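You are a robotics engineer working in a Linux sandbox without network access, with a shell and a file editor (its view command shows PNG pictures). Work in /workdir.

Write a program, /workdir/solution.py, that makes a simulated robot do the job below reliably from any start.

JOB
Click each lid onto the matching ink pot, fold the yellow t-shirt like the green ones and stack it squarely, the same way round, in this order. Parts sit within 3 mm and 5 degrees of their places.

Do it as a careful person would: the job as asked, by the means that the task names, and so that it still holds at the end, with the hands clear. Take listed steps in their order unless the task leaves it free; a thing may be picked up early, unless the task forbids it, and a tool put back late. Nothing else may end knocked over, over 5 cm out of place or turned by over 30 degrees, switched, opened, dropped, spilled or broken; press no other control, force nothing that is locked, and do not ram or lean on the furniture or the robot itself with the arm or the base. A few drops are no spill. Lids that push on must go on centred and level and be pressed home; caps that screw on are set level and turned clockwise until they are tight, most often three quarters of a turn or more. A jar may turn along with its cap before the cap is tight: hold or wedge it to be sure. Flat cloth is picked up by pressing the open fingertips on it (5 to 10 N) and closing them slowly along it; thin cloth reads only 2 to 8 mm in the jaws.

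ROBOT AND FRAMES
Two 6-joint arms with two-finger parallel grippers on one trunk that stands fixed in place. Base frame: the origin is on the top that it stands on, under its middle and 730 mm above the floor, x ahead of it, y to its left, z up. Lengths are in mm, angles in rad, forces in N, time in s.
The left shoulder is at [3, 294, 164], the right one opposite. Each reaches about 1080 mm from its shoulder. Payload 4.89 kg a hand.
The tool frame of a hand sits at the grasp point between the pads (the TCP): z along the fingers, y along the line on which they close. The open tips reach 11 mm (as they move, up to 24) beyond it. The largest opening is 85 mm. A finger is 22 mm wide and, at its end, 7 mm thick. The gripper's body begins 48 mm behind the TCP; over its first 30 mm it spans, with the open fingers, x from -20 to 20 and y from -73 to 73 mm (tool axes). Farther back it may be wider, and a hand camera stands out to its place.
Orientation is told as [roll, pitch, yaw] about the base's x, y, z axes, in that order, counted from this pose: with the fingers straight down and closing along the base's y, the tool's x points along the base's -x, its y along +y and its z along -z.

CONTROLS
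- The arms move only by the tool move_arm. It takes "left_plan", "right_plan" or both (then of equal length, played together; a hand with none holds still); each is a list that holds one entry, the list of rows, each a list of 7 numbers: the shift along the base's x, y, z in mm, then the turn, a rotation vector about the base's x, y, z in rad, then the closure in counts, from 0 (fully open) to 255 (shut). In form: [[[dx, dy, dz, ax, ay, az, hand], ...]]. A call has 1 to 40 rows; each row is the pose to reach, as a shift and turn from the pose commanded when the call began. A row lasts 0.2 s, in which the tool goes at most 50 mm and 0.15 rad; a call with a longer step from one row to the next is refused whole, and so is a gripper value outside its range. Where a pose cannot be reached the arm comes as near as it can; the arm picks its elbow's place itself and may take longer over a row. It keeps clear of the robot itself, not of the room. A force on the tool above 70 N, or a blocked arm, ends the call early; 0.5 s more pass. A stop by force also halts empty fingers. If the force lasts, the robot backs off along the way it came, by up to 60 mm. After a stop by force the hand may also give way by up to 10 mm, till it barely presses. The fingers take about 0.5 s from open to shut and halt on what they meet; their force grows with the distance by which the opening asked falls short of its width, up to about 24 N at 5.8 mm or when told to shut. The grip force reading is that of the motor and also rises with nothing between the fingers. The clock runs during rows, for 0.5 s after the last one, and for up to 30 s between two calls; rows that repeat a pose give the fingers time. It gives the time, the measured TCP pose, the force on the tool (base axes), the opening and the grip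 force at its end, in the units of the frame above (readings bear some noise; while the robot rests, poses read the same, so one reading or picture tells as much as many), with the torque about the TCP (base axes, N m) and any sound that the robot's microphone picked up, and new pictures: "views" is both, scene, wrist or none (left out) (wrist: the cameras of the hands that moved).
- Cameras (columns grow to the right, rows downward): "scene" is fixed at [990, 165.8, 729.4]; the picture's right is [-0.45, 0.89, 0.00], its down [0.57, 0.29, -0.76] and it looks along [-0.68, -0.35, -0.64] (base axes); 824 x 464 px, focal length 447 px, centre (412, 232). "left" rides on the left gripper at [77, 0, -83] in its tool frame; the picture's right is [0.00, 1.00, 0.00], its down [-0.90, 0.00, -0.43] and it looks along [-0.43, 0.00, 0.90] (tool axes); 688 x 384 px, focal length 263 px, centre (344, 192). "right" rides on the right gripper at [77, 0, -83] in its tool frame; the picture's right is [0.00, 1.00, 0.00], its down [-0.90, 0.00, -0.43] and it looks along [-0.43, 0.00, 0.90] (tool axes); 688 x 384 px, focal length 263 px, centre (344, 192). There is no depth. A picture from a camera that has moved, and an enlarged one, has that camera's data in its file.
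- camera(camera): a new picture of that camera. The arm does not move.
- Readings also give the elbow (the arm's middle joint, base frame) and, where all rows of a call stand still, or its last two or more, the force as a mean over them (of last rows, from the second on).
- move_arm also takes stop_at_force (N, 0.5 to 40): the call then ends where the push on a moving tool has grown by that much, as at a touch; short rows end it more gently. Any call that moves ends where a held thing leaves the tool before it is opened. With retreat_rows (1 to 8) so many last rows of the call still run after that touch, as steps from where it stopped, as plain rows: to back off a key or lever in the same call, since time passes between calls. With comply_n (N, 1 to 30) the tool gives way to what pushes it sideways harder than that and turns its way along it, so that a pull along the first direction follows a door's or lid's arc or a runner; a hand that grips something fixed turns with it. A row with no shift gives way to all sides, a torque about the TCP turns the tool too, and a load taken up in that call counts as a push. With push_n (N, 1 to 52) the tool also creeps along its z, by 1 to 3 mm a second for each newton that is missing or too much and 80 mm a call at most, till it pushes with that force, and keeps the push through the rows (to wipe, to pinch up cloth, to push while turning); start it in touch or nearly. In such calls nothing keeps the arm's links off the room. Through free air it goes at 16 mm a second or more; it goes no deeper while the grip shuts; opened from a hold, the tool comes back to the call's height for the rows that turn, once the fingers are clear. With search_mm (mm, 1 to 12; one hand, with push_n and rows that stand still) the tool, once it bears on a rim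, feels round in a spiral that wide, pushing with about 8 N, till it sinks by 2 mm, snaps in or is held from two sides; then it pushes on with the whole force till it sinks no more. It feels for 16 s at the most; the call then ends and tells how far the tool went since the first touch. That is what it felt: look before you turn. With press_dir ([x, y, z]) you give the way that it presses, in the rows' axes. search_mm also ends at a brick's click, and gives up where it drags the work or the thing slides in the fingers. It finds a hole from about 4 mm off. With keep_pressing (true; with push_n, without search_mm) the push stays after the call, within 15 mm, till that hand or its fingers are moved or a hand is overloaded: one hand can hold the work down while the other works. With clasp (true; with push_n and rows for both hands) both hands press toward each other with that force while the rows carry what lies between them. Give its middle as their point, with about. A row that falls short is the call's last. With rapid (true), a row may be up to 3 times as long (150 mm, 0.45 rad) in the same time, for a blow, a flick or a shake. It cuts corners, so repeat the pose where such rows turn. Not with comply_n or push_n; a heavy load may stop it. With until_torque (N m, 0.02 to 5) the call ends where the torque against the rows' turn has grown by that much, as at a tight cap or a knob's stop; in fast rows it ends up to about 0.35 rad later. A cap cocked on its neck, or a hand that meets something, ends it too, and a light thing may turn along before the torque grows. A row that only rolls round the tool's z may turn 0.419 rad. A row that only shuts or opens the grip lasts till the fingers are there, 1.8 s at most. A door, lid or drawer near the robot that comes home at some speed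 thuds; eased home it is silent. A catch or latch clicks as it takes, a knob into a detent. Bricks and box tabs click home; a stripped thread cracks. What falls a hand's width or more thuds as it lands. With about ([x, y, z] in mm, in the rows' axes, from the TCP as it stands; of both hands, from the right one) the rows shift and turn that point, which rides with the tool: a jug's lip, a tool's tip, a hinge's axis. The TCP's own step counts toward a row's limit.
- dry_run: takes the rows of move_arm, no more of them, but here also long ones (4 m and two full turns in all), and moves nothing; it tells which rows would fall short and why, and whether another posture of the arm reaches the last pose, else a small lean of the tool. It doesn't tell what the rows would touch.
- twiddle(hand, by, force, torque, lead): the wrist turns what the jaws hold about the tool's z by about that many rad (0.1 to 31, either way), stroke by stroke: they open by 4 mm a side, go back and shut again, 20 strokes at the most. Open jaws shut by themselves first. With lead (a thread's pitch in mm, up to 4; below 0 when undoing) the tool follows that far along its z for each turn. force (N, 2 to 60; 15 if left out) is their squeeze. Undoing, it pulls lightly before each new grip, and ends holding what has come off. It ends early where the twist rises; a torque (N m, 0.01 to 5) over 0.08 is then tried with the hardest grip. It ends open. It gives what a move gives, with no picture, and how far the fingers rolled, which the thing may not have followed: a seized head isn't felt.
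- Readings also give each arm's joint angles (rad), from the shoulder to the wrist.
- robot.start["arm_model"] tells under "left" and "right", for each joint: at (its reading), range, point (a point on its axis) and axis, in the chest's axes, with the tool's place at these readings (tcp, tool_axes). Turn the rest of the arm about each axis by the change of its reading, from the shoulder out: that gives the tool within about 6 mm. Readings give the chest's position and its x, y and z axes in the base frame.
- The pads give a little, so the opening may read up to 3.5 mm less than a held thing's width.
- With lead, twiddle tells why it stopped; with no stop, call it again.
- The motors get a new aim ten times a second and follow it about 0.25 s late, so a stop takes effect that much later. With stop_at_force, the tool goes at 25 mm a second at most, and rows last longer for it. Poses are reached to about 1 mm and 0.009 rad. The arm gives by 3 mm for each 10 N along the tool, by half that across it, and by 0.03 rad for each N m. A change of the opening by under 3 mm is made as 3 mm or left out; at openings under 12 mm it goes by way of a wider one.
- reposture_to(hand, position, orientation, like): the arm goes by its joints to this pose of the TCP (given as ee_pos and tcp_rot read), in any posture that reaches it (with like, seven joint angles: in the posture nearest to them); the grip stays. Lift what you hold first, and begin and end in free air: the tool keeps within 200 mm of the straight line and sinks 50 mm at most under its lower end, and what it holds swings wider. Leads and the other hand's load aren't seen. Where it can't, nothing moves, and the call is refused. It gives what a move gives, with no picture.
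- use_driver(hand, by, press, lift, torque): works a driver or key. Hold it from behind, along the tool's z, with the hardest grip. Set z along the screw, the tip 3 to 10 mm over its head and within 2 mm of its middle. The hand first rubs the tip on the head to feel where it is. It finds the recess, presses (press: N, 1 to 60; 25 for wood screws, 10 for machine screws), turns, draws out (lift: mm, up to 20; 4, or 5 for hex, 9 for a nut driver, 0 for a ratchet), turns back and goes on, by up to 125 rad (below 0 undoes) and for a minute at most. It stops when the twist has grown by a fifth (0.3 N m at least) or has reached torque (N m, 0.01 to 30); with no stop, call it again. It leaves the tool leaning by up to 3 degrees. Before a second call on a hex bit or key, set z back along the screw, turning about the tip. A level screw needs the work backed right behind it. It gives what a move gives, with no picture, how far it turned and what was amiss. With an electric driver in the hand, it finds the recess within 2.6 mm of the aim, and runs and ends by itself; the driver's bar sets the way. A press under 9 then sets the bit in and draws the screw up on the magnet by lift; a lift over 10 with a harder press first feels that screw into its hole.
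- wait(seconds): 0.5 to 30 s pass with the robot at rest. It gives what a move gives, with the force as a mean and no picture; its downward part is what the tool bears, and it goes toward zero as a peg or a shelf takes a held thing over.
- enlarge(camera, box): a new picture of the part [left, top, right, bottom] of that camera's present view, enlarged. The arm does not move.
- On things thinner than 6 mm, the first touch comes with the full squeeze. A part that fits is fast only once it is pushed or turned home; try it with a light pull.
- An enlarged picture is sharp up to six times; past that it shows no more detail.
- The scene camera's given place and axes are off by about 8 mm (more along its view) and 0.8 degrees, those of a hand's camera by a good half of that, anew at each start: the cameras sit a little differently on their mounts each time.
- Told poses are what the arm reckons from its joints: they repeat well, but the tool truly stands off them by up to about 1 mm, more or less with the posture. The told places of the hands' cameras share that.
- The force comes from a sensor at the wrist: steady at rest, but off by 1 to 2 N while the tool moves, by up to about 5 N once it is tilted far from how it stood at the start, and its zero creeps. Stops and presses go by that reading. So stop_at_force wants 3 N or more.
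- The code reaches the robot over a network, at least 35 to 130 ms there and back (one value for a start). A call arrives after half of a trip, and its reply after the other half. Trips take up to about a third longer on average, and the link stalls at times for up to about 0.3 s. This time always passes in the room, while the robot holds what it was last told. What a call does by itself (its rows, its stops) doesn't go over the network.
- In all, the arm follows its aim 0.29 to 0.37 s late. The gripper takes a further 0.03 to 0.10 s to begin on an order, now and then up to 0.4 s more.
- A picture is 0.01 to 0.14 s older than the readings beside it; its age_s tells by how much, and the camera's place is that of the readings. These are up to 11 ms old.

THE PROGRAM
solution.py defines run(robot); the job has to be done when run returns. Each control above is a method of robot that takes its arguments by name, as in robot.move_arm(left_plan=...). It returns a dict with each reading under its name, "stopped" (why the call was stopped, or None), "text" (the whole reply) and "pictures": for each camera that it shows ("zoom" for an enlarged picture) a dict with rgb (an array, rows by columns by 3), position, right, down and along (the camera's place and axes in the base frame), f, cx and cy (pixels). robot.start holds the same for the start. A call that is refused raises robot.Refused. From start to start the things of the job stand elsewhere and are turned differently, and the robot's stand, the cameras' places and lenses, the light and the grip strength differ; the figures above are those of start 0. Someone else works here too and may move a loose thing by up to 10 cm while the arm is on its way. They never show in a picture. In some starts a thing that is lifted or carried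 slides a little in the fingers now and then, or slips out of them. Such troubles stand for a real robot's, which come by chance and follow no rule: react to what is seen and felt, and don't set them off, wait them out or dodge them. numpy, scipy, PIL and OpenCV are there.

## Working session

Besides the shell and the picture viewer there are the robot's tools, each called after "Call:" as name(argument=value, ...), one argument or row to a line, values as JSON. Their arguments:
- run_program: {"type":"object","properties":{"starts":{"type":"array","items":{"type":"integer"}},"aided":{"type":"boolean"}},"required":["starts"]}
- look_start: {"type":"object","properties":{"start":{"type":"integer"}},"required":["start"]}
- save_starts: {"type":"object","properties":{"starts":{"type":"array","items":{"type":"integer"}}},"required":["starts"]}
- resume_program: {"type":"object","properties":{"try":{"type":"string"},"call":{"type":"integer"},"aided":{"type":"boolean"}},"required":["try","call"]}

Start 0 reads:
time_s: 0.0
left_ee_pos: [466.3, 89.0, 360.1]
left_tcp_rot: [0.0, 0.0, 0.0]
left_force: [0.0, 0.0, 0.0]
left_wrist_torque: [0.0, 0.0, 0.0]
left_grip_width: 85.1
left_grip_force: 0.0
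left_joint angles: [0.424, 0.035, 0.0, 1.501, 1.536, 1.571, 0.424]
left_elbow: [71.0, 407.0, 588.9]
right_ee_pos: [564.7, -468.0, 285.9]
right_tcp_rot: [-0.002, -0.002, 0.0]
right_force: [0.0, 0.0, 0.0]
right_wrist_torque: [0.0, 0.0, 0.0]
right_grip_width: 85.1
right_grip_force: 0.0
right_joint angles: [-0.361, 0.003, 0.0, 1.724, 1.728, 1.571, -0.361]
right_elbow: [64.0, -413.9, 589.1]
chest position: [-0.0, -0.0, 164.0]
chest axes: [[1.0, 0.0, 0.0], [0.0, 1.0, 0.0], [0.0, 0.0, 1.0]]
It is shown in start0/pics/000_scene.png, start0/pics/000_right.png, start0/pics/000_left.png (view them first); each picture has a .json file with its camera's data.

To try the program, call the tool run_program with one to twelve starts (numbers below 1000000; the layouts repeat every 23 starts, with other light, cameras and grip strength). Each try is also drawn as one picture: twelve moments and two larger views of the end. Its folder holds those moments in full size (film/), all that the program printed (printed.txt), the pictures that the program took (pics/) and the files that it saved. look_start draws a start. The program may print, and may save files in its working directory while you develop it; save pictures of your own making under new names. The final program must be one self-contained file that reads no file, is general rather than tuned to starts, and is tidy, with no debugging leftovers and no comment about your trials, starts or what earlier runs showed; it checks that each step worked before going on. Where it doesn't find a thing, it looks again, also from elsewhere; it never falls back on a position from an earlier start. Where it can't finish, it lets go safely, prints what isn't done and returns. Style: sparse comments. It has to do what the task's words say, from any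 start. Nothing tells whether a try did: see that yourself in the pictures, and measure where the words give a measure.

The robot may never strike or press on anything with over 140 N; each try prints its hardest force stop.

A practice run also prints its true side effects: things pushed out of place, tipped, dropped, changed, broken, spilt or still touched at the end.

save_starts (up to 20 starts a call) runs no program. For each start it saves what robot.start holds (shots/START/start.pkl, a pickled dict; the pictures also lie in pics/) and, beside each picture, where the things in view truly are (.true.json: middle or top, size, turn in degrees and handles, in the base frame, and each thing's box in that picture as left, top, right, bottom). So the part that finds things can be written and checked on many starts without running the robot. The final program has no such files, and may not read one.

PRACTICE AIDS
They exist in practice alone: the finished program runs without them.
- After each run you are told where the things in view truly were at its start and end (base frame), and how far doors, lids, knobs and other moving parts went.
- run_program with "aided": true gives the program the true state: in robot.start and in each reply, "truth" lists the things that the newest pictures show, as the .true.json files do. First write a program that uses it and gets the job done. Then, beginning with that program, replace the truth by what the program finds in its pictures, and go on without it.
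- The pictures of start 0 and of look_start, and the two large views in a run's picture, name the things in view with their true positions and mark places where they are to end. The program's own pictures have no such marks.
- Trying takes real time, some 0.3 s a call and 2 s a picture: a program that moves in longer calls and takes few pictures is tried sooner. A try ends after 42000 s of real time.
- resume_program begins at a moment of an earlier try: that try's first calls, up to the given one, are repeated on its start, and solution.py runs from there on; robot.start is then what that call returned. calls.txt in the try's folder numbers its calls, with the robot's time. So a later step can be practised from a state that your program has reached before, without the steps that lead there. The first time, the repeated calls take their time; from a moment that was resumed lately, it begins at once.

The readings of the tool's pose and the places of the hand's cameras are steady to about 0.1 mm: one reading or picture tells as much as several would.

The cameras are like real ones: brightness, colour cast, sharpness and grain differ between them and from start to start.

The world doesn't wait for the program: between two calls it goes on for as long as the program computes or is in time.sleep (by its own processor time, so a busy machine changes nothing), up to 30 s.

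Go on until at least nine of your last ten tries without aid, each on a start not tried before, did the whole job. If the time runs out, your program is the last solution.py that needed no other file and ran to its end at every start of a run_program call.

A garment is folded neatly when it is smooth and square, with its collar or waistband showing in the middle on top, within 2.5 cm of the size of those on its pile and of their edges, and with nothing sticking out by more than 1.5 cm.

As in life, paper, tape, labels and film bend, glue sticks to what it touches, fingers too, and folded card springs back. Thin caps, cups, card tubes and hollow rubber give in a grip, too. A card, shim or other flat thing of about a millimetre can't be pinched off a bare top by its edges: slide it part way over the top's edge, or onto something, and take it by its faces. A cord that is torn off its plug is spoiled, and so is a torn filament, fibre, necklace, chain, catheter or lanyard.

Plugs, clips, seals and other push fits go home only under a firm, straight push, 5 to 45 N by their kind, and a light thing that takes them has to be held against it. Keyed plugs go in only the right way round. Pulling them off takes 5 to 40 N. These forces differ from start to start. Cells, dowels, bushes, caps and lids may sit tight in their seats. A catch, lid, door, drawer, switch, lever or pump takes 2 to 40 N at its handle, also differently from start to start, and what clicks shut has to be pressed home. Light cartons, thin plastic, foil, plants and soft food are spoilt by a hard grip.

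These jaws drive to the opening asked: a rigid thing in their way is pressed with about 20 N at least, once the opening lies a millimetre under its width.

```bash
cd /workdir; ls -laR . | head -50; cat start0/pics/*.json; nproc; free -g; python3 -c "import cv2, scipy, numpy; print(cv2.__version__, scipy.__version__, numpy.__version__)"
```

```text
.:
total 16
drwxr-xr-x  4 agent agent 4096 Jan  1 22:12 .
drwxr-xr-x 22 root  root  4096 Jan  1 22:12 ..
drwxr-xr-x  2 agent agent 4096 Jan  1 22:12 pics
drwxr-xr-x  3 agent agent 4096 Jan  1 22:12 start0

./pics:
total 8
drwxr-xr-x 2 agent agent 4096 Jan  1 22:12 .
drwxr-xr-x 4 agent agent 4096 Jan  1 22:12 ..

./start0:
total 12
drwxr-xr-x 3 agent agent 4096 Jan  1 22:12 .
drwxr-xr-x 4 agent agent 4096 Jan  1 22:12 ..
drwxr-xr-x 2 agent agent 4096 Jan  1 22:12 pics

./start0/pics:
total 1452
drwxr-xr-x 2 agent agent   4096 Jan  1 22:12 .
drwxr-xr-x 3 agent agent   4096 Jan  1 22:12 ..
-rw-r--r-- 1 agent agent    187 Jan  1  1970 000_left.json
-rw-r--r-- 1 agent agent 411310 Jan  1  1970 000_left.png
-rw-r--r-- 1 agent agent    192 Jan  1  1970 000_right.json
-rw-r--r-- 1 agent agent 360697 Jan  1  1970 000_right.png
-rw-r--r-- 1 agent agent    192 Jan  1  1970 000_scene.json
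-rw-r--r-- 1 agent agent 684884 Jan  1  1970 000_scene.png
{"position": [389.5, 88.0, 443.6], "right": [0.0, 1.0, -0.0006], "down": [0.903, 0.0002, 0.4297], "along": [0.4297, -0.0005, -0.903], "f": 263.2, "cx": 344.0, "cy": 192.0, "age_s": 0.046}{"position": [488.6, -467.2, 369.0], "right": [-0.0003, 1.0, -0.0013], "down": [0.902, 0.0008, 0.4318], "along": [0.4318, -0.001, -0.902], "f": 263.2, "cx": 344.0, "cy": 192.0, "age_s": 0.028}{"position": [990.0, 165.8, 729.4], "right": [-0.454, 0.891, 0.0], "down": [0.574, 0.2925, -0.7649], "along": [-0.6815, -0.3473, -0.6442], "f": 446.8, "cx": 412.0, "cy": 232.0, "age_s": 0.051}2
               total        used        free      shared  buff/cache   available
Mem:               3           0           3           0           0           3
Swap:              0           0           0
4.12.0 1.16.1 2.3.5
```

View /workdir/start0/pics/000_scene.png

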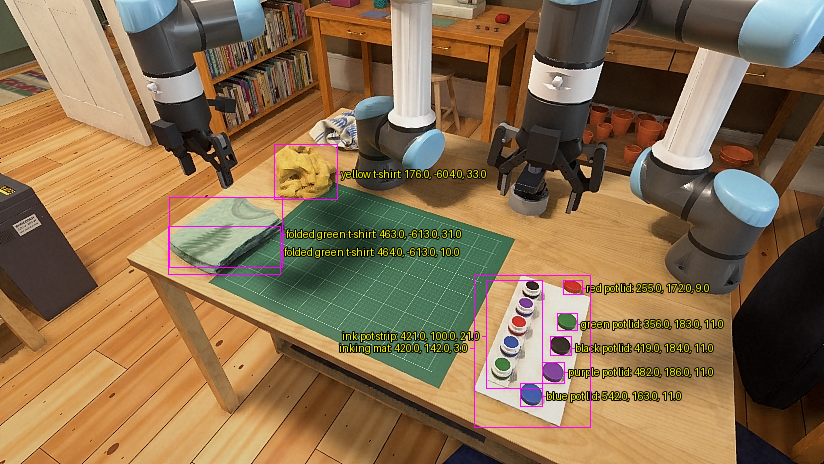

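View /workdir/start0/pics/000_left.png

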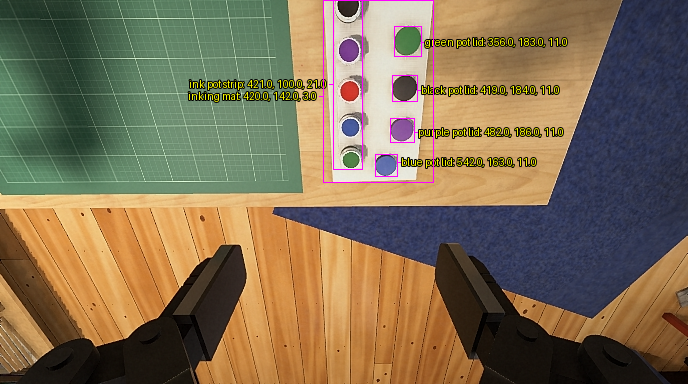

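View /workdir/start0/pics/000_right.png

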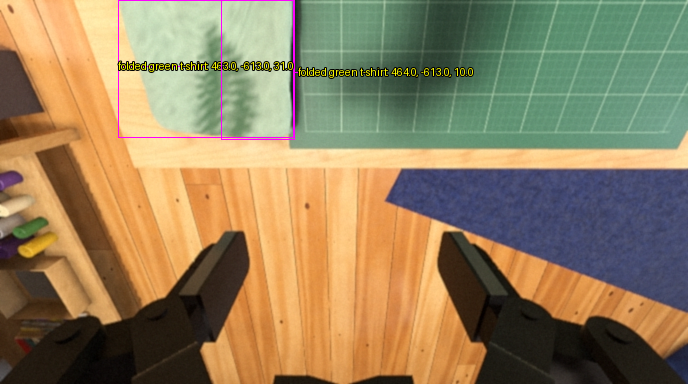

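Call:
save_starts(
  starts=[0,1,2,3,4,5,6,7,8,9,10,11,12,13,14,15,16,17,18,19],
)

```text
shots/0: start.pkl, pics/000_scene.true.json, pics/000_right.true.json, pics/000_left.true.json
shots/1: start.pkl, pics/000_scene.true.json, pics/000_right.true.json, pics/000_left.true.json
shots/2: start.pkl, pics/000_scene.true.json, pics/000_right.true.json, pics/000_left.true.json
shots/3: start.pkl, pics/000_scene.true.json, pics/000_right.true.json, pics/000_left.true.json
shots/4: start.pkl, pics/000_scene.true.json, pics/000_right.true.json, pics/000_left.true.json
shots/5: start.pkl, pics/000_scene.true.json, pics/000_right.true.json, pics/000_left.true.json
shots/6: start.pkl, pics/000_scene.true.json, pics/000_right.true.json, pics/000_left.true.json
shots/7: start.pkl, pics/000_scene.true.json, pics/000_right.true.json, pics/000_left.true.json
shots/8: start.pkl, pics/000_scene.true.json, pics/000_right.true.json, pics/000_left.true.json
shots/9: start.pkl, pics/000_scene.true.json, pics/000_right.true.json, pics/000_left.true.json
shots/10: start.pkl, pics/000_scene.true.json, pics/000_right.true.json, pics/000_left.true.json
shots/11: start.pkl, pics/000_scene.true.json, pics/000_right.true.json, pics/000_left.true.json
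shots/12: start.pkl, pics/000_scene.true.json, pics/000_right.true.json, pics/000_left.true.json
shots/13: start.pkl, pics/000_scene.true.json, pics/000_right.true.json, pics/000_left.true.json
shots/14: start.pkl, pics/000_scene.true.json, pics/000_right.true.json, pics/000_left.true.json
shots/15: start.pkl, pics/000_scene.true.json, pics/000_right.true.json, pics/000_left.true.json
shots/16: start.pkl, pics/000_scene.true.json, pics/000_right.true.json, pics/000_left.true.json
shots/17: start.pkl, pics/000_scene.true.json, pics/000_right.true.json, pics/000_left.true.json
shots/18: start.pkl, pics/000_scene.true.json, pics/000_right.true.json, pics/000_left.true.json
shots/19: start.pkl, pics/000_scene.true.json, pics/000_right.true.json, pics/000_left.true.json
```

Call:
save_starts(
  starts=[20,21,22,23,24,25,46,47],
)

```text
shots/20: start.pkl, pics/000_scene.true.json, pics/000_right.true.json, pics/000_left.true.json
shots/21: start.pkl, pics/000_scene.true.json, pics/000_right.true.json, pics/000_left.true.json
shots/22: start.pkl, pics/000_scene.true.json, pics/000_right.true.json, pics/000_left.true.json
shots/23: start.pkl, pics/000_scene.true.json, pics/000_right.true.json, pics/000_left.true.json
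shots/24: start.pkl, pics/000_scene.true.json, pics/000_right.true.json, pics/000_left.true.json
shots/25: start.pkl, pics/000_scene.true.json, pics/000_right.true.json, pics/000_left.true.json
shots/46: start.pkl, pics/000_scene.true.json, pics/000_right.true.json, pics/000_left.true.json
shots/47: start.pkl, pics/000_scene.true.json, pics/000_right.true.json, pics/000_left.true.json
```

```bash
cd /workdir; ls -R shots/0; cat shots/0/pics/000_scene.true.json; echo; python3 -c "
import pickle
d=pickle.load(open('shots/0/start.pkl','rb'))
for k,v in d.items():
    if k=='pictures':
        for c,p in v.items(): print(c,{a:(b.shape if hasattr(b,'shape') and b.ndim>1 else b) for a,b in p.items()})
    else: print(k,repr(v))
"; pip list 2>/dev/null; which gcc g++ cc clang
```

```text
shots/0:
pics
start.pkl

shots/0/pics:
000_left.json
000_left.png
000_left.true.json
000_right.json
000_right.png
000_right.true.json
000_scene.json
000_scene.png
000_scene.true.json
{"time_s": 0.0, "things": [{"name": "ink pot strip", "centre": [421.0, 100.0, 21.0], "size": [40.0, 256.0, 30.0], "yaw": 91.0, "tilt": 0, "foot_top_z": [6.0, 36.0], "box": [486, 280, 542, 388]}, {"name": "green pot lid", "centre": [356.0, 183.0, 11.0], "size": [36.0, 36.0, 10.0], "yaw": 91.0, "tilt": 0, "foot_top_z": [6.0, 17.0], "box": [557, 313, 577, 330]}, {"name": "blue pot lid", "centre": [542.0, 163.0, 11.0], "size": [36.0, 36.0, 10.0], "yaw": 146.0, "tilt": 0, "foot_top_z": [6.0, 17.0], "box": [520, 383, 542, 406]}, {"name": "red pot lid", "centre": [255.0, 172.0, 9.0], "size": [36.0, 36.0, 10.0], "yaw": 127.0, "tilt": 13, "foot_top_z": [-2.0, 20.0], "box": [563, 280, 582, 294]}, {"name": "purple pot lid", "centre": [482.0, 186.0, 11.0], "size": [36.0, 36.0, 10.0], "yaw": 91.0, "tilt": 0, "foot_top_z": [6.0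, 17.0], "box": [542, 362, 564, 383]}, {"name": "black pot lid", "centre": [419.0, 184.0, 11.0], "size": [36.0, 36.0, 10.0], "yaw": 91.0, "tilt": 0, "foot_top_z": [6.0, 17.0], "box": [550, 336, 571, 355]}, {"name": "yellow t-shirt", "centre": [176.0, -604.0, 33.0], "corners": [[222.0, -517.0, 2.0], [87.0, -557.0, 3.0], [133.0, -687.0, 49.0], [279.0, -615.0, 2.0]], "top_z": 111.0, "own_corners": [[132.0, -580.0, 1.0], [196.0, -594.0, 1.0], [263.0, -602.0, 1.0], [106.0, -630.0, 1.0]], "lies_open": 0.18, "neck": [219.0, -609.0, 40.0], "box": [274, 144, 337, 199]}, {"name": "folded green t-shirt", "centre": [463.0, -613.0, 31.0], "size": [189.0, 229.0, 21.0], "yaw": 87.0, "tilt": 0, "foot_top_z": [21.0, 42.0], "box": [169, 197, 282, 267]}, {"name": "folded green t-shirt", "centre": [464.0, -613.0, 10.0], "size": [189.0, 229.0, 21.0], "yaw": 84.0, "tilt": 0, "foot_top_z": [-2.0, 22.0], "box": [168, 226, 280, 274]}, {"name": "inking mat", "centre": [420.0, 142.0, 3.0], "size": [150.0, 310.0, 6.0], "yaw": 91.0, "tilt": 0, "foot_top_z": [0.0, 6.0], "box": [474, 275, 590, 427]}]}
stopped None
text 'time_s: 0.0\nleft_ee_pos: [466.3, 89.0, 360.1]\nleft_tcp_rot: [0.0, 0.0, 0.0]\nleft_force: [0.0, 0.0, 0.0]\nleft_wrist_torque: [0.0, 0.0, 0.0]\nleft_grip_width: 85.1\nleft_grip_force: 0.0\nleft_joint angles: [0.424, 0.035, 0.0, 1.501, 1.536, 1.571, 0.424]\nleft_elbow: [71.0, 407.0, 588.9]\nright_ee_pos: [564.7, -468.0, 285.9]\nright_tcp_rot: [-0.002, -0.002, 0.0]\nright_force: [0.0, 0.0, 0.0]\nright_wrist_torque: [0.0, 0.0, 0.0]\nright_grip_width: 85.1\nright_grip_force: 0.0\nright_joint angles: [-0.361, 0.003, 0.0, 1.724, 1.728, 1.571, -0.361]\nright_elbow: [64.0, -413.9, 589.1]\nchest position: [-0.0, -0.0, 164.0]\nchest axes: [[1.0, 0.0, 0.0], [0.0, 1.0, 0.0], [0.0, 0.0, 1.0]]'
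time_s 0.0
left_ee_pos [466.3, 89.0, 360.1]
left_tcp_rot [0.0, 0.0, 0.0]
left_force [0.0, 0.0, 0.0]
left_wrist_torque [0.0, 0.0, 0.0]
left_grip_width 85.1
left_grip_force 0.0
left_joint angles [0.424, 0.035, 0.0, 1.501, 1.536, 1.571, 0.424]
left_elbow [71.0, 407.0, 588.9]
right_ee_pos [564.7, -468.0, 285.9]
right_tcp_rot [-0.002, -0.002, 0.0]
right_force [0.0, 0.0, 0.0]
right_wrist_torque [0.0, 0.0, 0.0]
right_grip_width 85.1
right_grip_force 0.0
right_joint angles [-0.361, 0.003, 0.0, 1.724, 1.728, 1.571, -0.361]
right_elbow [64.0, -413.9, 589.1]
chest position [-0.0, -0.0, 164.0]
chest axes [[1.0, 0.0, 0.0], [0.0, 1.0, 0.0], [0.0, 0.0, 1.0]]
scene {'position': array([990. , 165.8, 729.4]), 'right': array([-0.454,  0.891,  0.   ]), 'down': array([ 0.574 ,  0.2925, -0.7649]), 'along': array([-0.6815, -0.3473, -0.6442]), 'f': 446.8, 'cx': 412.0, 'cy': 232.0, 'age_s': 0.051, 'rgb': (464, 824, 3)}
right {'position': array([ 488.6, -467.2,  369. ]), 'right': array([-3.0e-04,  1.0e+00, -1.3e-03]), 'down': array([9.020e-01, 8.000e-04, 4.318e-01]), 'along': array([ 0.4318, -0.001 , -0.902 ]), 'f': 263.2, 'cx': 344.0, 'cy': 192.0, 'age_s': 0.028, 'rgb': (384, 688, 3)}
left {'position': array([389.5,  88. , 443.6]), 'right': array([ 0.e+00,  1.e+00, -6.e-04]), 'down': array([9.030e-01, 2.000e-04, 4.297e-01]), 'along': array([ 4.297e-01, -5.000e-04, -9.030e-01]), 'f': 263.2, 'cx': 344.0, 'cy': 192.0, 'age_s': 0.046, 'rgb': (384, 688, 3)}
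arm_model {'left': {'at': [0.42481, 0.03543, 0.0, 1.50063, 1.53537, 1.57027, 0.42446], 'range': [[-2.96706, 2.96706], [-1.65806, 1.95477], [0.0, 0.0], [0.03491, 2.86234], [-1.15192, 4.76475], [-2.96706, 2.96706], [-3.05433, 3.05433]], 'point': [[60.0, 420.0, 0.0], [3.1, 294.3, 0.0], [3.1, 294.3, 0.0], [70.8, 407.4, 424.8], [427.8, 246.0, 438.4], [375.4, 130.3, 438.4], [466.5, 89.0, 338.3]], 'axis': [[0.0, 0.0, -1.0], [0.4121, 0.9111, 0.0], [0.0, 0.0, 0.0], [0.4121, 0.9111, 0.0], [-0.4121, -0.9111, 0.0], [0.9111, -0.4121, -0.0007], [0.0008, 0.0001, 1.0]], 'slides': [False, False, False, False, False, False, False], 'tcp': [466.3, 89.0, 196.3], 'tool_axes': [[-1.0, 0.0003, 0.0008], [0.0003, 1.0, -0.0001], [-0.0008, -0.0001, -1.0]]}, 'right': {'at': [-0.36198, 0.00367, 0.0, 1.72369, 1.72875, 1.57115, -0.36181], 'range': [[-2.96706, 2.96706], [-1.65806, 1.95477], [0.0, 0.0], [0.03491, 2.86234], [-1.15192, 4.76475], [-2.96706, 2.96706], [-3.05433, 3.05433]], 'point': [[60.0, -420.0, 0.0], [108.9, -290.9, 0.0], [108.9, -290.9, 0.0], [63.9, -414.0, 425.0], [426.0, -551.1, 364.0], [471.0, -432.3, 364.0], [564.7, -467.8, 264.1]], 'axis': [[0.0, 0.0, 1.0], [0.3541, 0.9352, 0.0], [0.0, 0.0, 0.0], [0.3541, 0.9352, 0.0], [-0.3541, -0.9352, 0.0], [-0.9352, 0.3541, -0.0015], [0.0013, -0.0009, -1.0]], 'slides': [False, False, False, False, False, False, False], 'tcp': [564.8, -468.0, 122.1], 'tool_axes': [[-1.0, 0.0001, -0.0013], [0.0001, 1.0, -0.0009], [0.0013, -0.0009, -1.0]]}}which: no gcc in (/usr/local/sbin:/usr/local/bin:/usr/sbin:/usr/bin:/sbin:/bin)
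which: no g++ in (/usr/local/sbin:/usr/local/bin:/usr/sbin:/usr/bin:/sbin:/bin)
which: no cc in (/usr/local/sbin:/usr/local/bin:/usr/sbin:/usr/bin:/sbin:/bin)
which: no clang in (/usr/local/sbin:/usr/local/bin:/usr/sbin:/usr/bin:/sbin:/bin)
```

```bash
cd /workdir; mkdir -p tmp; python3 -c "
import pickle, numpy as np, cv2
for g in range(4):
    ims=[]
    for s in range(g*6,g*6+6):
        d=pickle.load(open(f'shots/{s}/start.pkl','rb'))
        im=d['pictures']['scene']['rgb'].copy()
        cv2.putText(im,str(s),(10,30),0,1,(255,0,0),2)
        ims.append(im)
    M=np.vstack([np.hstack(ims[i:i+2]) for i in (0,2,4)])
    cv2.imwrite(f'tmp/m{g}.png',M[...,::-1])
"
```

```text
(no output)
```

View /workdir/tmp/m0.png

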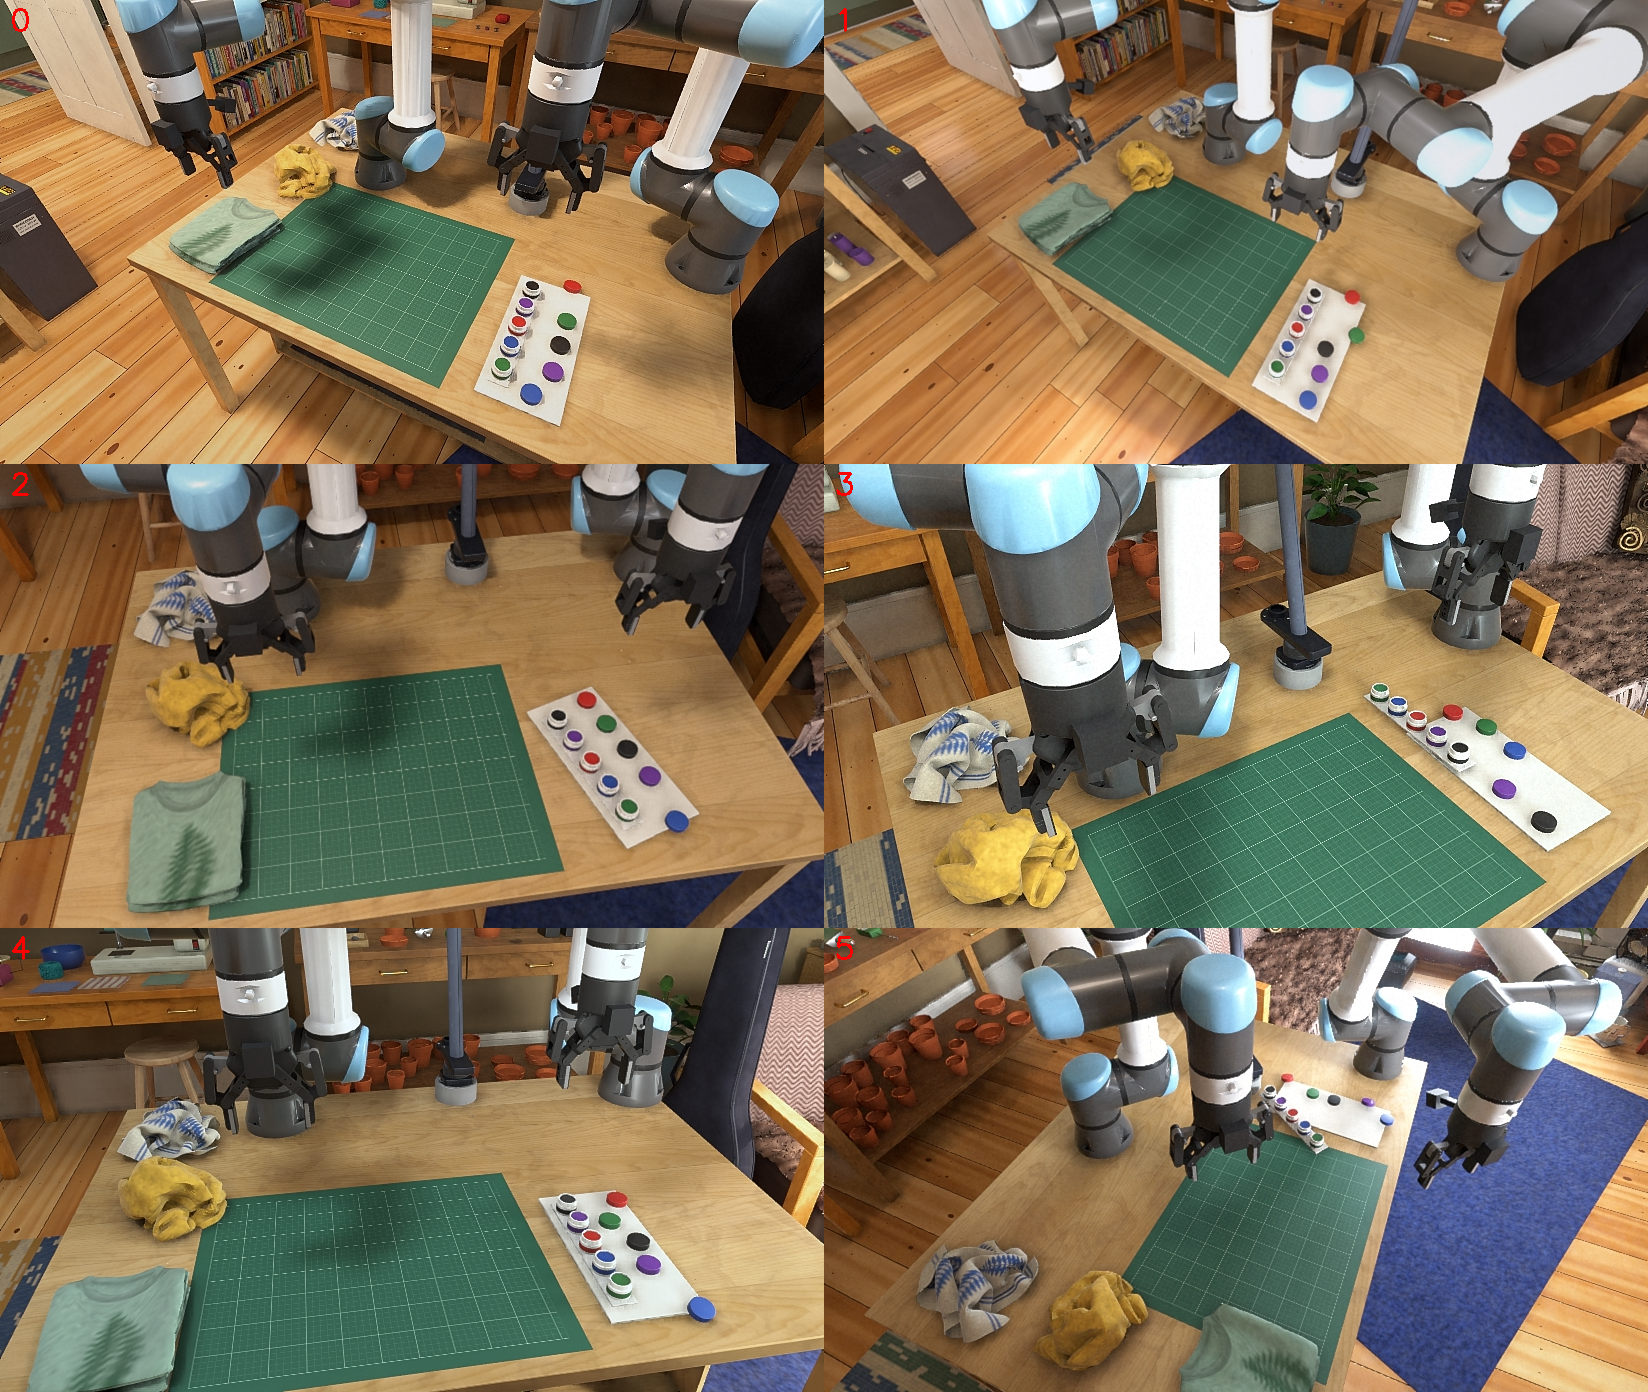

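View /workdir/tmp/m1.png

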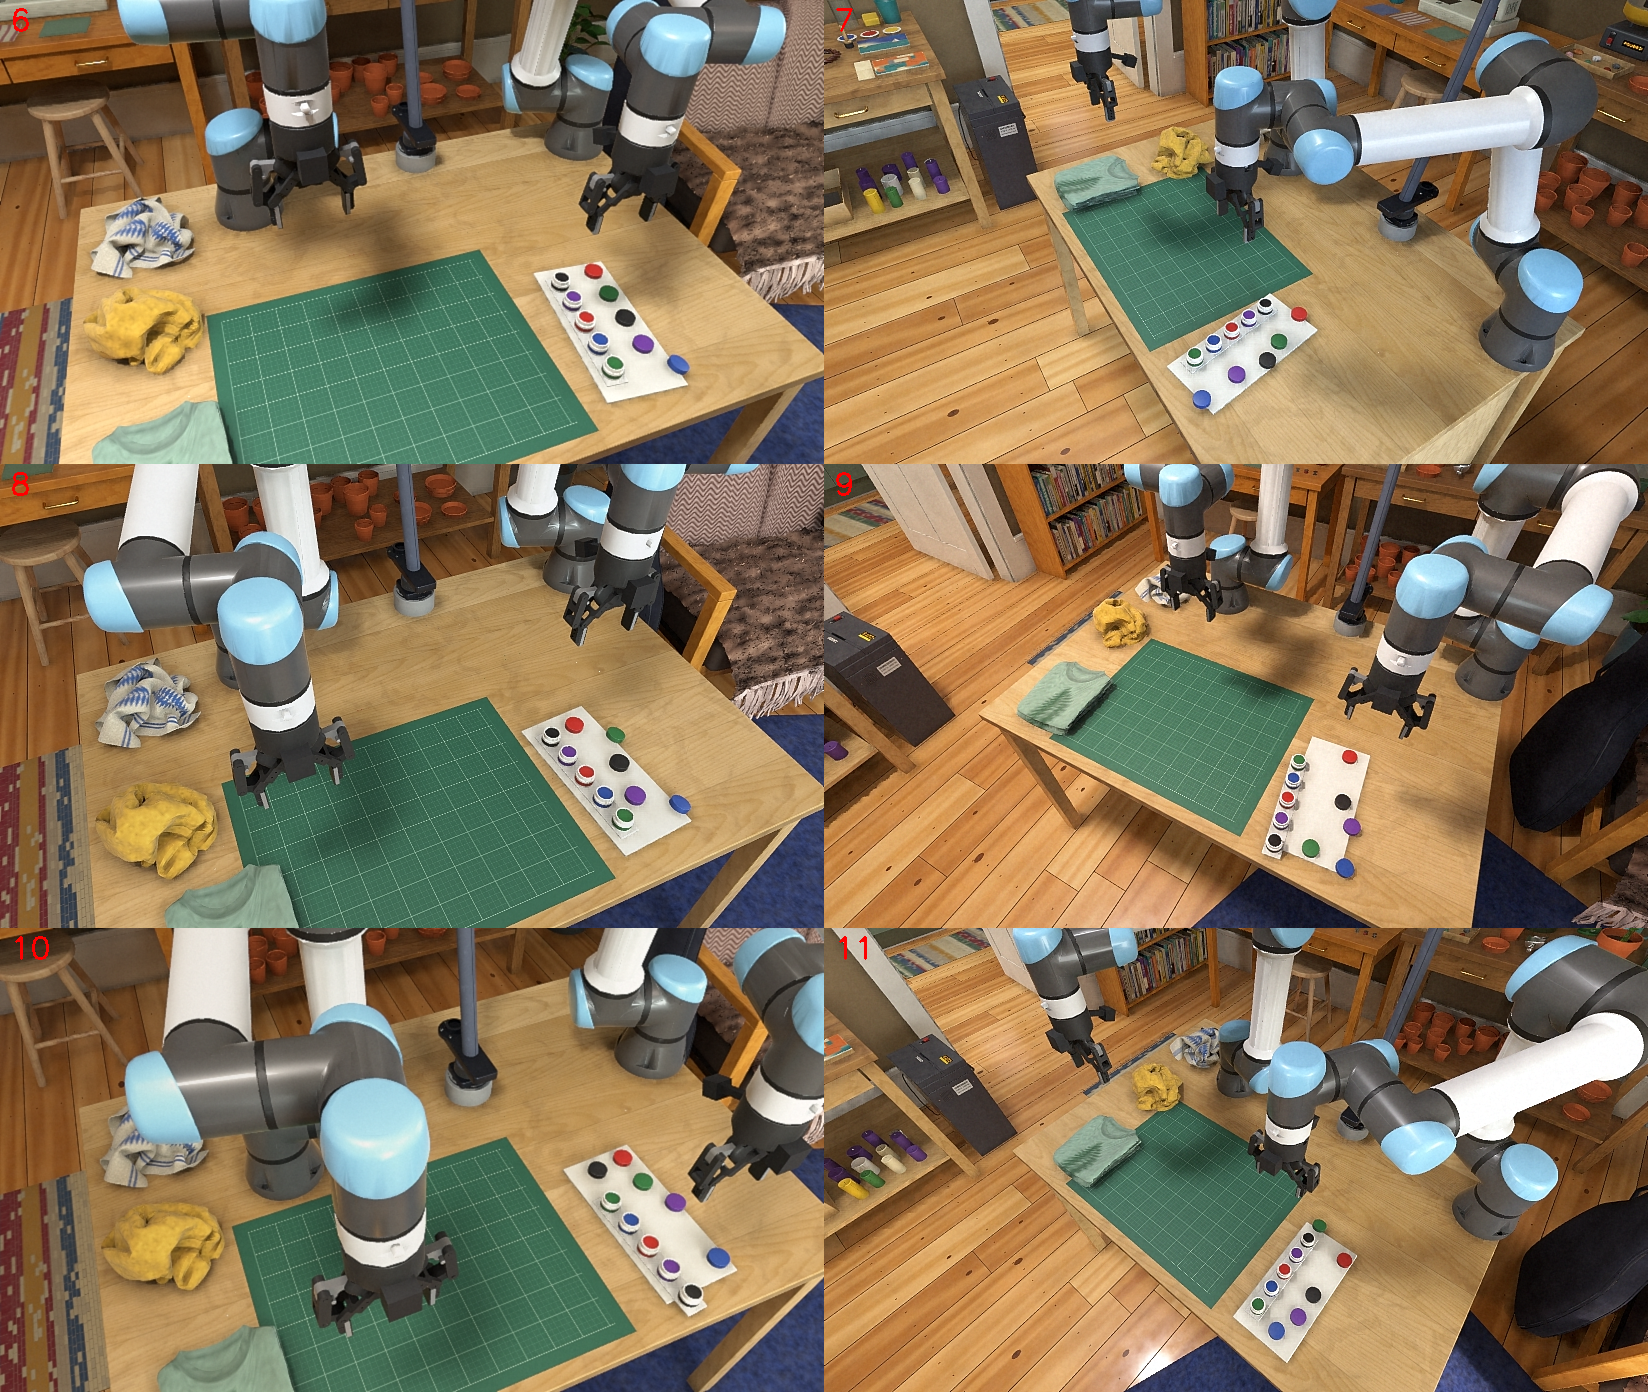

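View /workdir/tmp/m2.png

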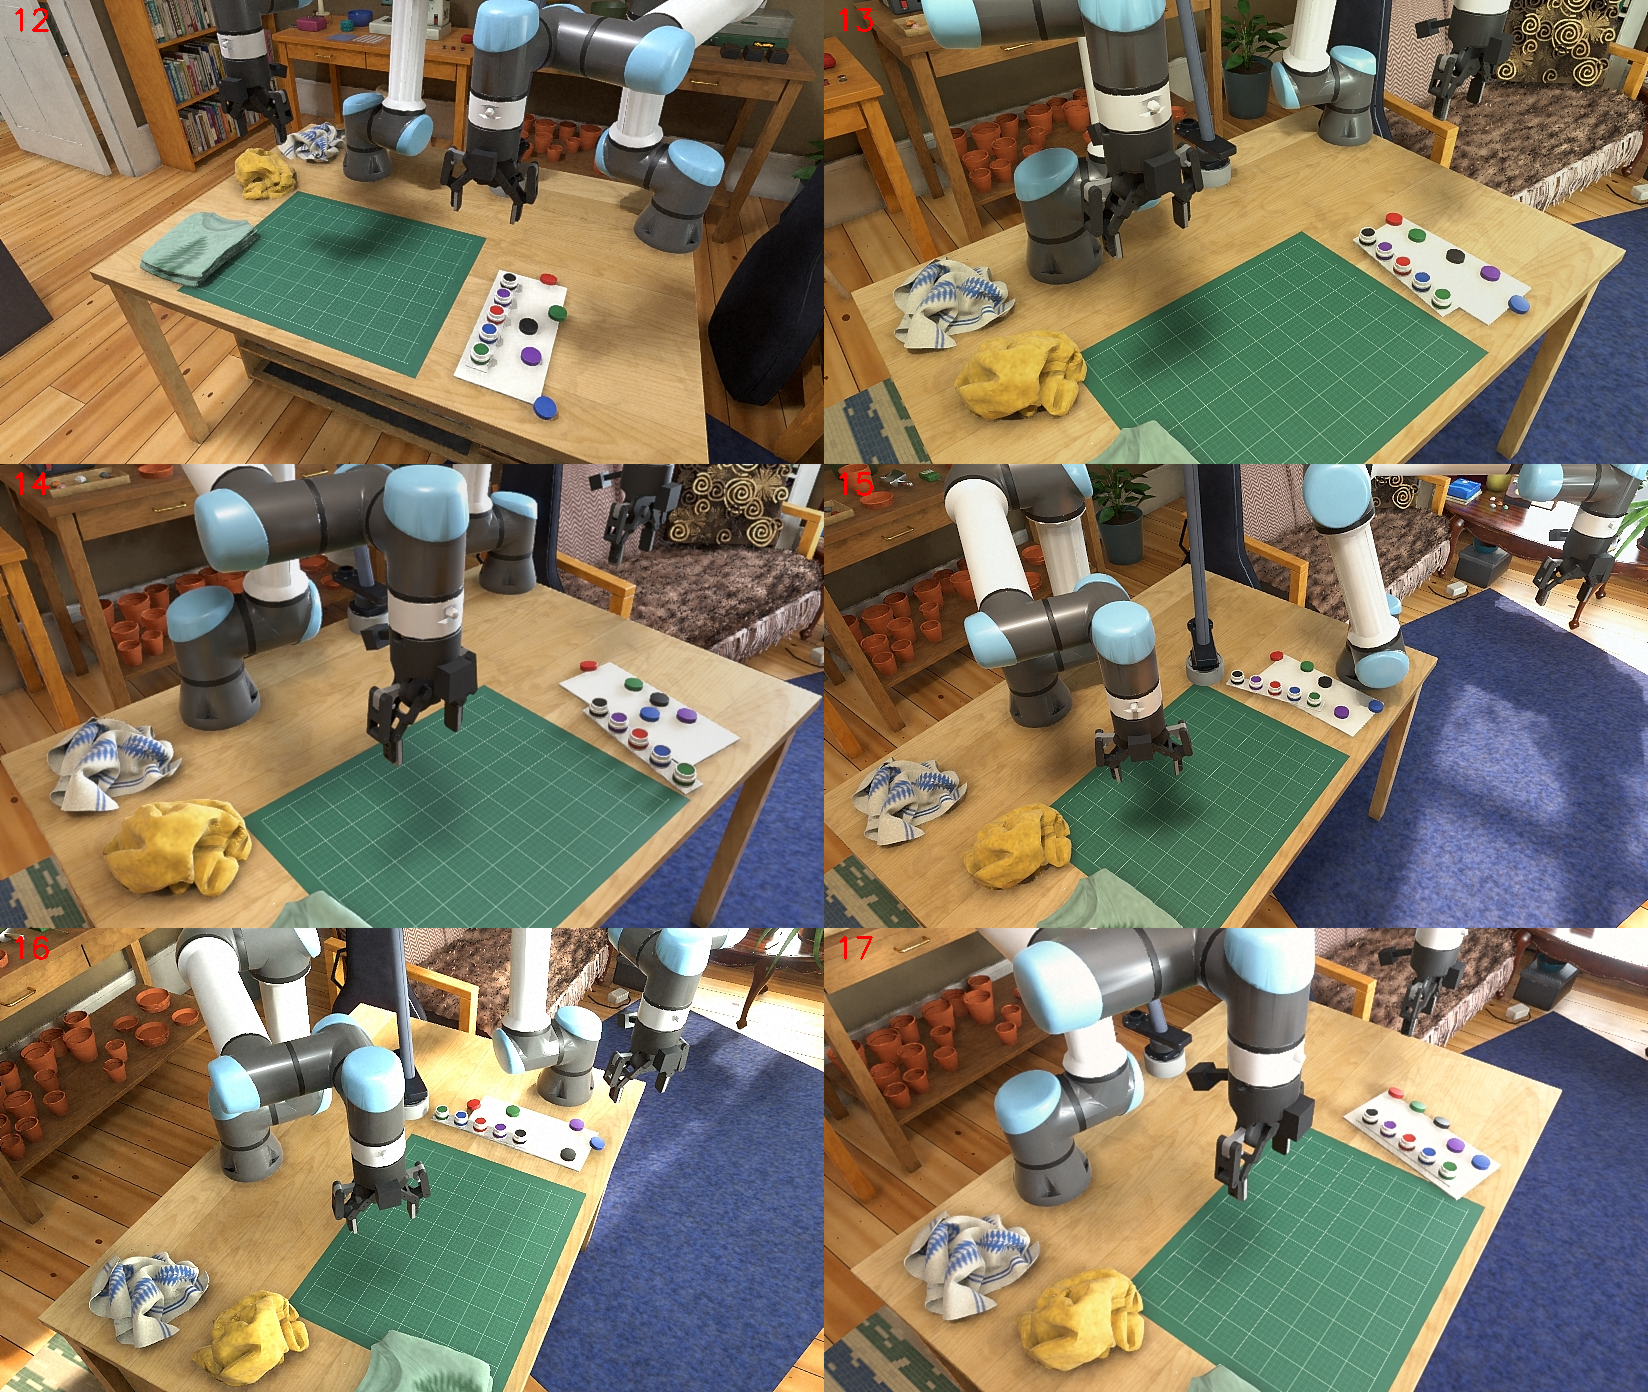

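```bash
cd /workdir; python3 -c "
import json,pickle,numpy as np
for s in list(range(24)):
    T=json.load(open(f'shots/{s}/pics/000_scene.true.json'))['things']
    for t in T:
        if 'yellow t' in t['name']:
            c=np.array(t['centre']);oc=np.array(t['own_corners'])-c
            d=oc[2]-oc[3]; a=np.arctan2(d[1],d[0]); R=np.array([[np.cos(a),np.sin(a),0],[-np.sin(a),np.cos(a),0],[0,0,1]])
            print(s,round(np.degrees(a)),np.round(oc@R.T).astype(int).tolist(),np.round(R@(t['neck']-c)))
"; python3 - <<'E'
import sys,pkgutil
print([m.name for m in pkgutil.iter_modules() if 'site-packages' in str(m.module_finder) or 'dist-packages' in str(m.module_finder)])
E
```

```text
0 10 [[-39, 31, -32], [21, 6, -32], [86, -13, -32], [-73, -13, -32]] [ 41. -12.   7.]
1 37 [[-39, 32, -32], [22, 6, -32], [86, -13, -32], [-74, -13, -32]] [ 42. -13.   7.]
2 20 [[-39, 32, -32], [22, 6, -32], [86, -14, -32], [-74, -14, -32]] [ 42. -12.   6.]
3 28 [[-39, 31, -32], [21, 6, -32], [86, -13, -32], [-74, -13, -32]] [ 41. -12.   6.]
4 13 [[-39, 32, -32], [22, 6, -32], [86, -14, -32], [-74, -14, -32]] [ 42. -12.   6.]
5 90 [[-39, 32, -32], [21, 6, -32], [86, -13, -32], [-74, -13, -32]] [ 42. -12.   7.]
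6 25 [[-39, 31, -32], [21, 6, -32], [85, -13, -32], [-74, -13, -32]] [ 42. -13.   7.]
7 7 [[-38, 32, -32], [22, 5, -32], [86, -13, -32], [-74, -13, -32]] [ 42. -12.   6.]
8 17 [[-39, 31, -32], [22, 6, -32], [86, -13, -32], [-74, -13, -32]] [ 42. -13.   6.]
9 27 [[-39, 32, -32], [21, 6, -32], [85, -13, -32], [-74, -13, -32]] [ 41. -12.   6.]
10 30 [[-39, 31, -32], [21, 6, -32], [86, -13, -32], [-74, -13, -32]] [ 41. -12.   7.]
11 21 [[-39, 31, -32], [21, 6, -32], [86, -14, -32], [-74, -14, -32]] [ 43. -12.   7.]
12 19 [[-38, 31, -32], [22, 5, -32], [86, -13, -32], [-73, -13, -32]] [ 42. -12.   6.]
13 27 [[-39, 32, -32], [21, 6, -32], [85, -13, -32], [-74, -13, -32]] [ 41. -12.   7.]
14 18 [[-38, 31, -32], [22, 6, -32], [86, -14, -32], [-73, -14, -32]] [ 42. -12.   7.]
15 80 [[-39, 31, -32], [21, 6, -32], [86, -14, -32], [-74, -14, -32]] [ 42. -12.   6.]
16 82 [[-39, 31, -32], [21, 6, -32], [86, -13, -32], [-74, -13, -32]] [ 41. -12.   7.]
17 26 [[-39, 32, -32], [21, 6, -32], [86, -14, -32], [-74, -14, -32]] [ 41. -12.   7.]
18 10 [[-38, 31, -32], [21, 6, -32], [86, -13, -32], [-73, -13, -32]] [ 41. -12.   7.]
19 11 [[-39, 32, -32], [22, 6, -32], [86, -13, -32], [-74, -13, -32]] [ 41. -12.   6.]
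20 2 [[-39, 31, -32], [21, 6, -32], [86, -13, -32], [-74, -13, -32]] [ 42. -12.   7.]
21 31 [[-39, 32, -32], [21, 6, -32], [85, -14, -32], [-74, -14, -32]] [ 42. -12.   7.]
22 -1 [[-38, 32, -32], [21, 6, -32], [85, -13, -32], [-74, -13, -32]] [ 41. -11.   7.]
23 10 [[-39, 31, -32], [21, 6, -32], [86, -13, -32], [-73, -13, -32]] [ 41. -12.   7.]
['OpenGL', 'PIL', 'absl', 'etils', 'fsspec', 'glfw', 'importlib_resources', 'mujoco', 'numpy', 'scipy', 'typing_extensions', 'zipp']
```

```bash
mkdir -p /workdir/src; cd /workdir; cat > src/core.py <<'E'
import numpy as np
import cv2
from scipy.spatial.transform import Rotation as Rot

DOWN = np.diag([-1.0, 1.0, -1.0])
CAM_AT = np.array([77.0, 0.0, -83.0])
CAM_TILT = 0.4435
HANDS = ("left", "right")


def unit(v):
    v = np.asarray(v, float)
    return v / max(np.linalg.norm(v), 1e-9)


def wrap(a, period=2 * np.pi):
    return (a + period / 2) % period - period / 2


def turn(v):
    return Rot.from_rotvec(v).as_matrix()


def rotvec(m):
    return Rot.from_matrix(m).as_rotvec()


def tool(yaw=0.0, pitch=0.0, roll=0.0):
    return Rot.from_euler("xyz", [roll, pitch, yaw]).as_matrix() @ DOWN


def rpy(m):
    return Rot.from_matrix(m @ DOWN).as_euler("xyz")


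def counts(width):
    return float(np.clip(255 * (1 - width / 85.0), 0, 255))


class Arms:
    def __init__(self, robot):
        self.robot = robot
        self.last = robot.start
        self.grip = {h: 0.0 if self.last[h + "_grip_width"] > 80 else 255.0 for h in HANDS}

    def take(self, reply):
        self.last = reply
        return reply

    def pos(self, hand):
        return np.array(self.last[hand + "_ee_pos"], float)

    def rot(self, hand):
        r, p, y = self.last[hand + "_tcp_rot"]
        return tool(y, p, r)

    def width(self, hand):
        return self.last[hand + "_grip_width"]

    def force(self, hand):
        return np.array(self.last[hand + "_force"], float)

    def follow(self, paths, **options):
        """Plays one (position, axes, grip) per row for each hand named."""
        n = max(len(p) for p in paths.values())
        for at in range(0, n, 40):
            plans = {}
            for hand, path in paths.items():
                path = (list(path) + [path[-1]] * (n - len(path)))[at:at + 40]
                p0, r0 = self.pos(hand), self.rot(hand)
                plans[hand + "_plan"] = [[[*map(float, p - p0), *map(float, rotvec(r @ r0.T)), float(g)]
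                                          for p, r, g in path]]
                self.grip[hand] = path[-1][2]
            reply = self.take(self.robot.move_arm(**plans, **options))
            if reply["stopped"]:
                break
        return reply

    def route(self, goals, step=45.0, spin=0.14):
        """Rows for straight moves in step; goals maps a hand to a list of (position, axes, grip)."""
        paths = {h: [] for h in goals}
        now = {h: (self.pos(h), self.rot(h), self.grip[h]) for h in goals}
        for k in range(max(len(g) for g in goals.values())):
            legs, n = {}, 1
            for h, way in goals.items():
                goal = tuple(way[min(k, len(way) - 1)]) + (None, None)
                p, r, g = (now[h][i] if goal[i] is None else goal[i] for i in range(3))
                p = np.asarray(p, float)
                legs[h] = (p, r, g, rotvec(r @ now[h][1].T))
                n = max(n, np.linalg.norm(p - now[h][0]) / step, np.linalg.norm(legs[h][3]) / spin)
            n = int(np.ceil(n))
            for h, (p, r, g, w) in legs.items():
                p0, r0, _ = now[h]
                paths[h] += [(p0 + (p - p0) * i / n, turn(w * i / n) @ r0, g) for i in range(1, n + 1)]
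                now[h] = (p, r, g)
        return paths

    def go(self, hand, *way, step=45.0, spin=0.14, **options):
        return self.follow(self.route({hand: way}, step, spin), **options)

    def both(self, left, right, step=45.0, spin=0.14, **options):
        return self.follow(self.route({"left": left, "right": right}, step, spin), **options)

    def look(self, camera):
        return self.robot.camera(camera=camera)["pictures"][camera]
E
cat > src/dev.py <<'E'

import time, pickle, os
T0 = time.time()
def say(*a):
    print('[%.0f]' % (time.time() - T0), *a, flush=True)
def keep(name, pic, extra=None):
    pickle.dump((pic, extra), open(name + '.pkl', 'wb'))
def truth(reply, name):
    t = reply.get('truth') or []
    if isinstance(t, dict): t = t.get('things', [])
    return [x for x in t if name in x['name']]
E
cat > src/e1.py <<'E'

def run(robot):
    A = Arms(robot)
    say(robot.start.get('truth'))
    say(os.getcwd())
    c = np.array(truth(robot.start, 'yellow')[0]['centre'])
    s = np.array(truth(robot.start, 'strip')[0]['centre'])
    g = np.array(truth(robot.start, 'folded')[0]['centre'])
    R = tool(0, CAM_TILT)
    r = A.both([(s + [30, 30, 260] - R @ CAM_AT, R)], [(c + [30, 0, 300] - R @ CAM_AT, R)], views='both')
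    say(r['text'])
    say(r['truth'])
    r = robot.enlarge(camera='right', box=[194, 60, 494, 260]); say(r['text'], r['pictures']['zoom']['rgb'].shape, {k: v for k, v in r['pictures']['zoom'].items() if k != 'rgb'})
    r = robot.enlarge(camera='left', box=[194, 60, 494, 260]); say('zoom')
    r = A.go('right', (g + [30, 0, 300] - R @ CAM_AT, R), views='wrist'); say(r['time_s'])
    r = robot.enlarge(camera='right', box=[194, 30, 494, 290]); say('zoom')
    r = robot.dry_run(left_plan=[[[0, 0, 0, 0, 0, 0, 0], [0, -600, 0, 0, 0, 0, 0], [700, 0, 0, 0, 0, 0, 0]]]); say(r)
E
cat src/core.py src/dev.py src/e1.py > solution.py
```

```text
(no output)
```

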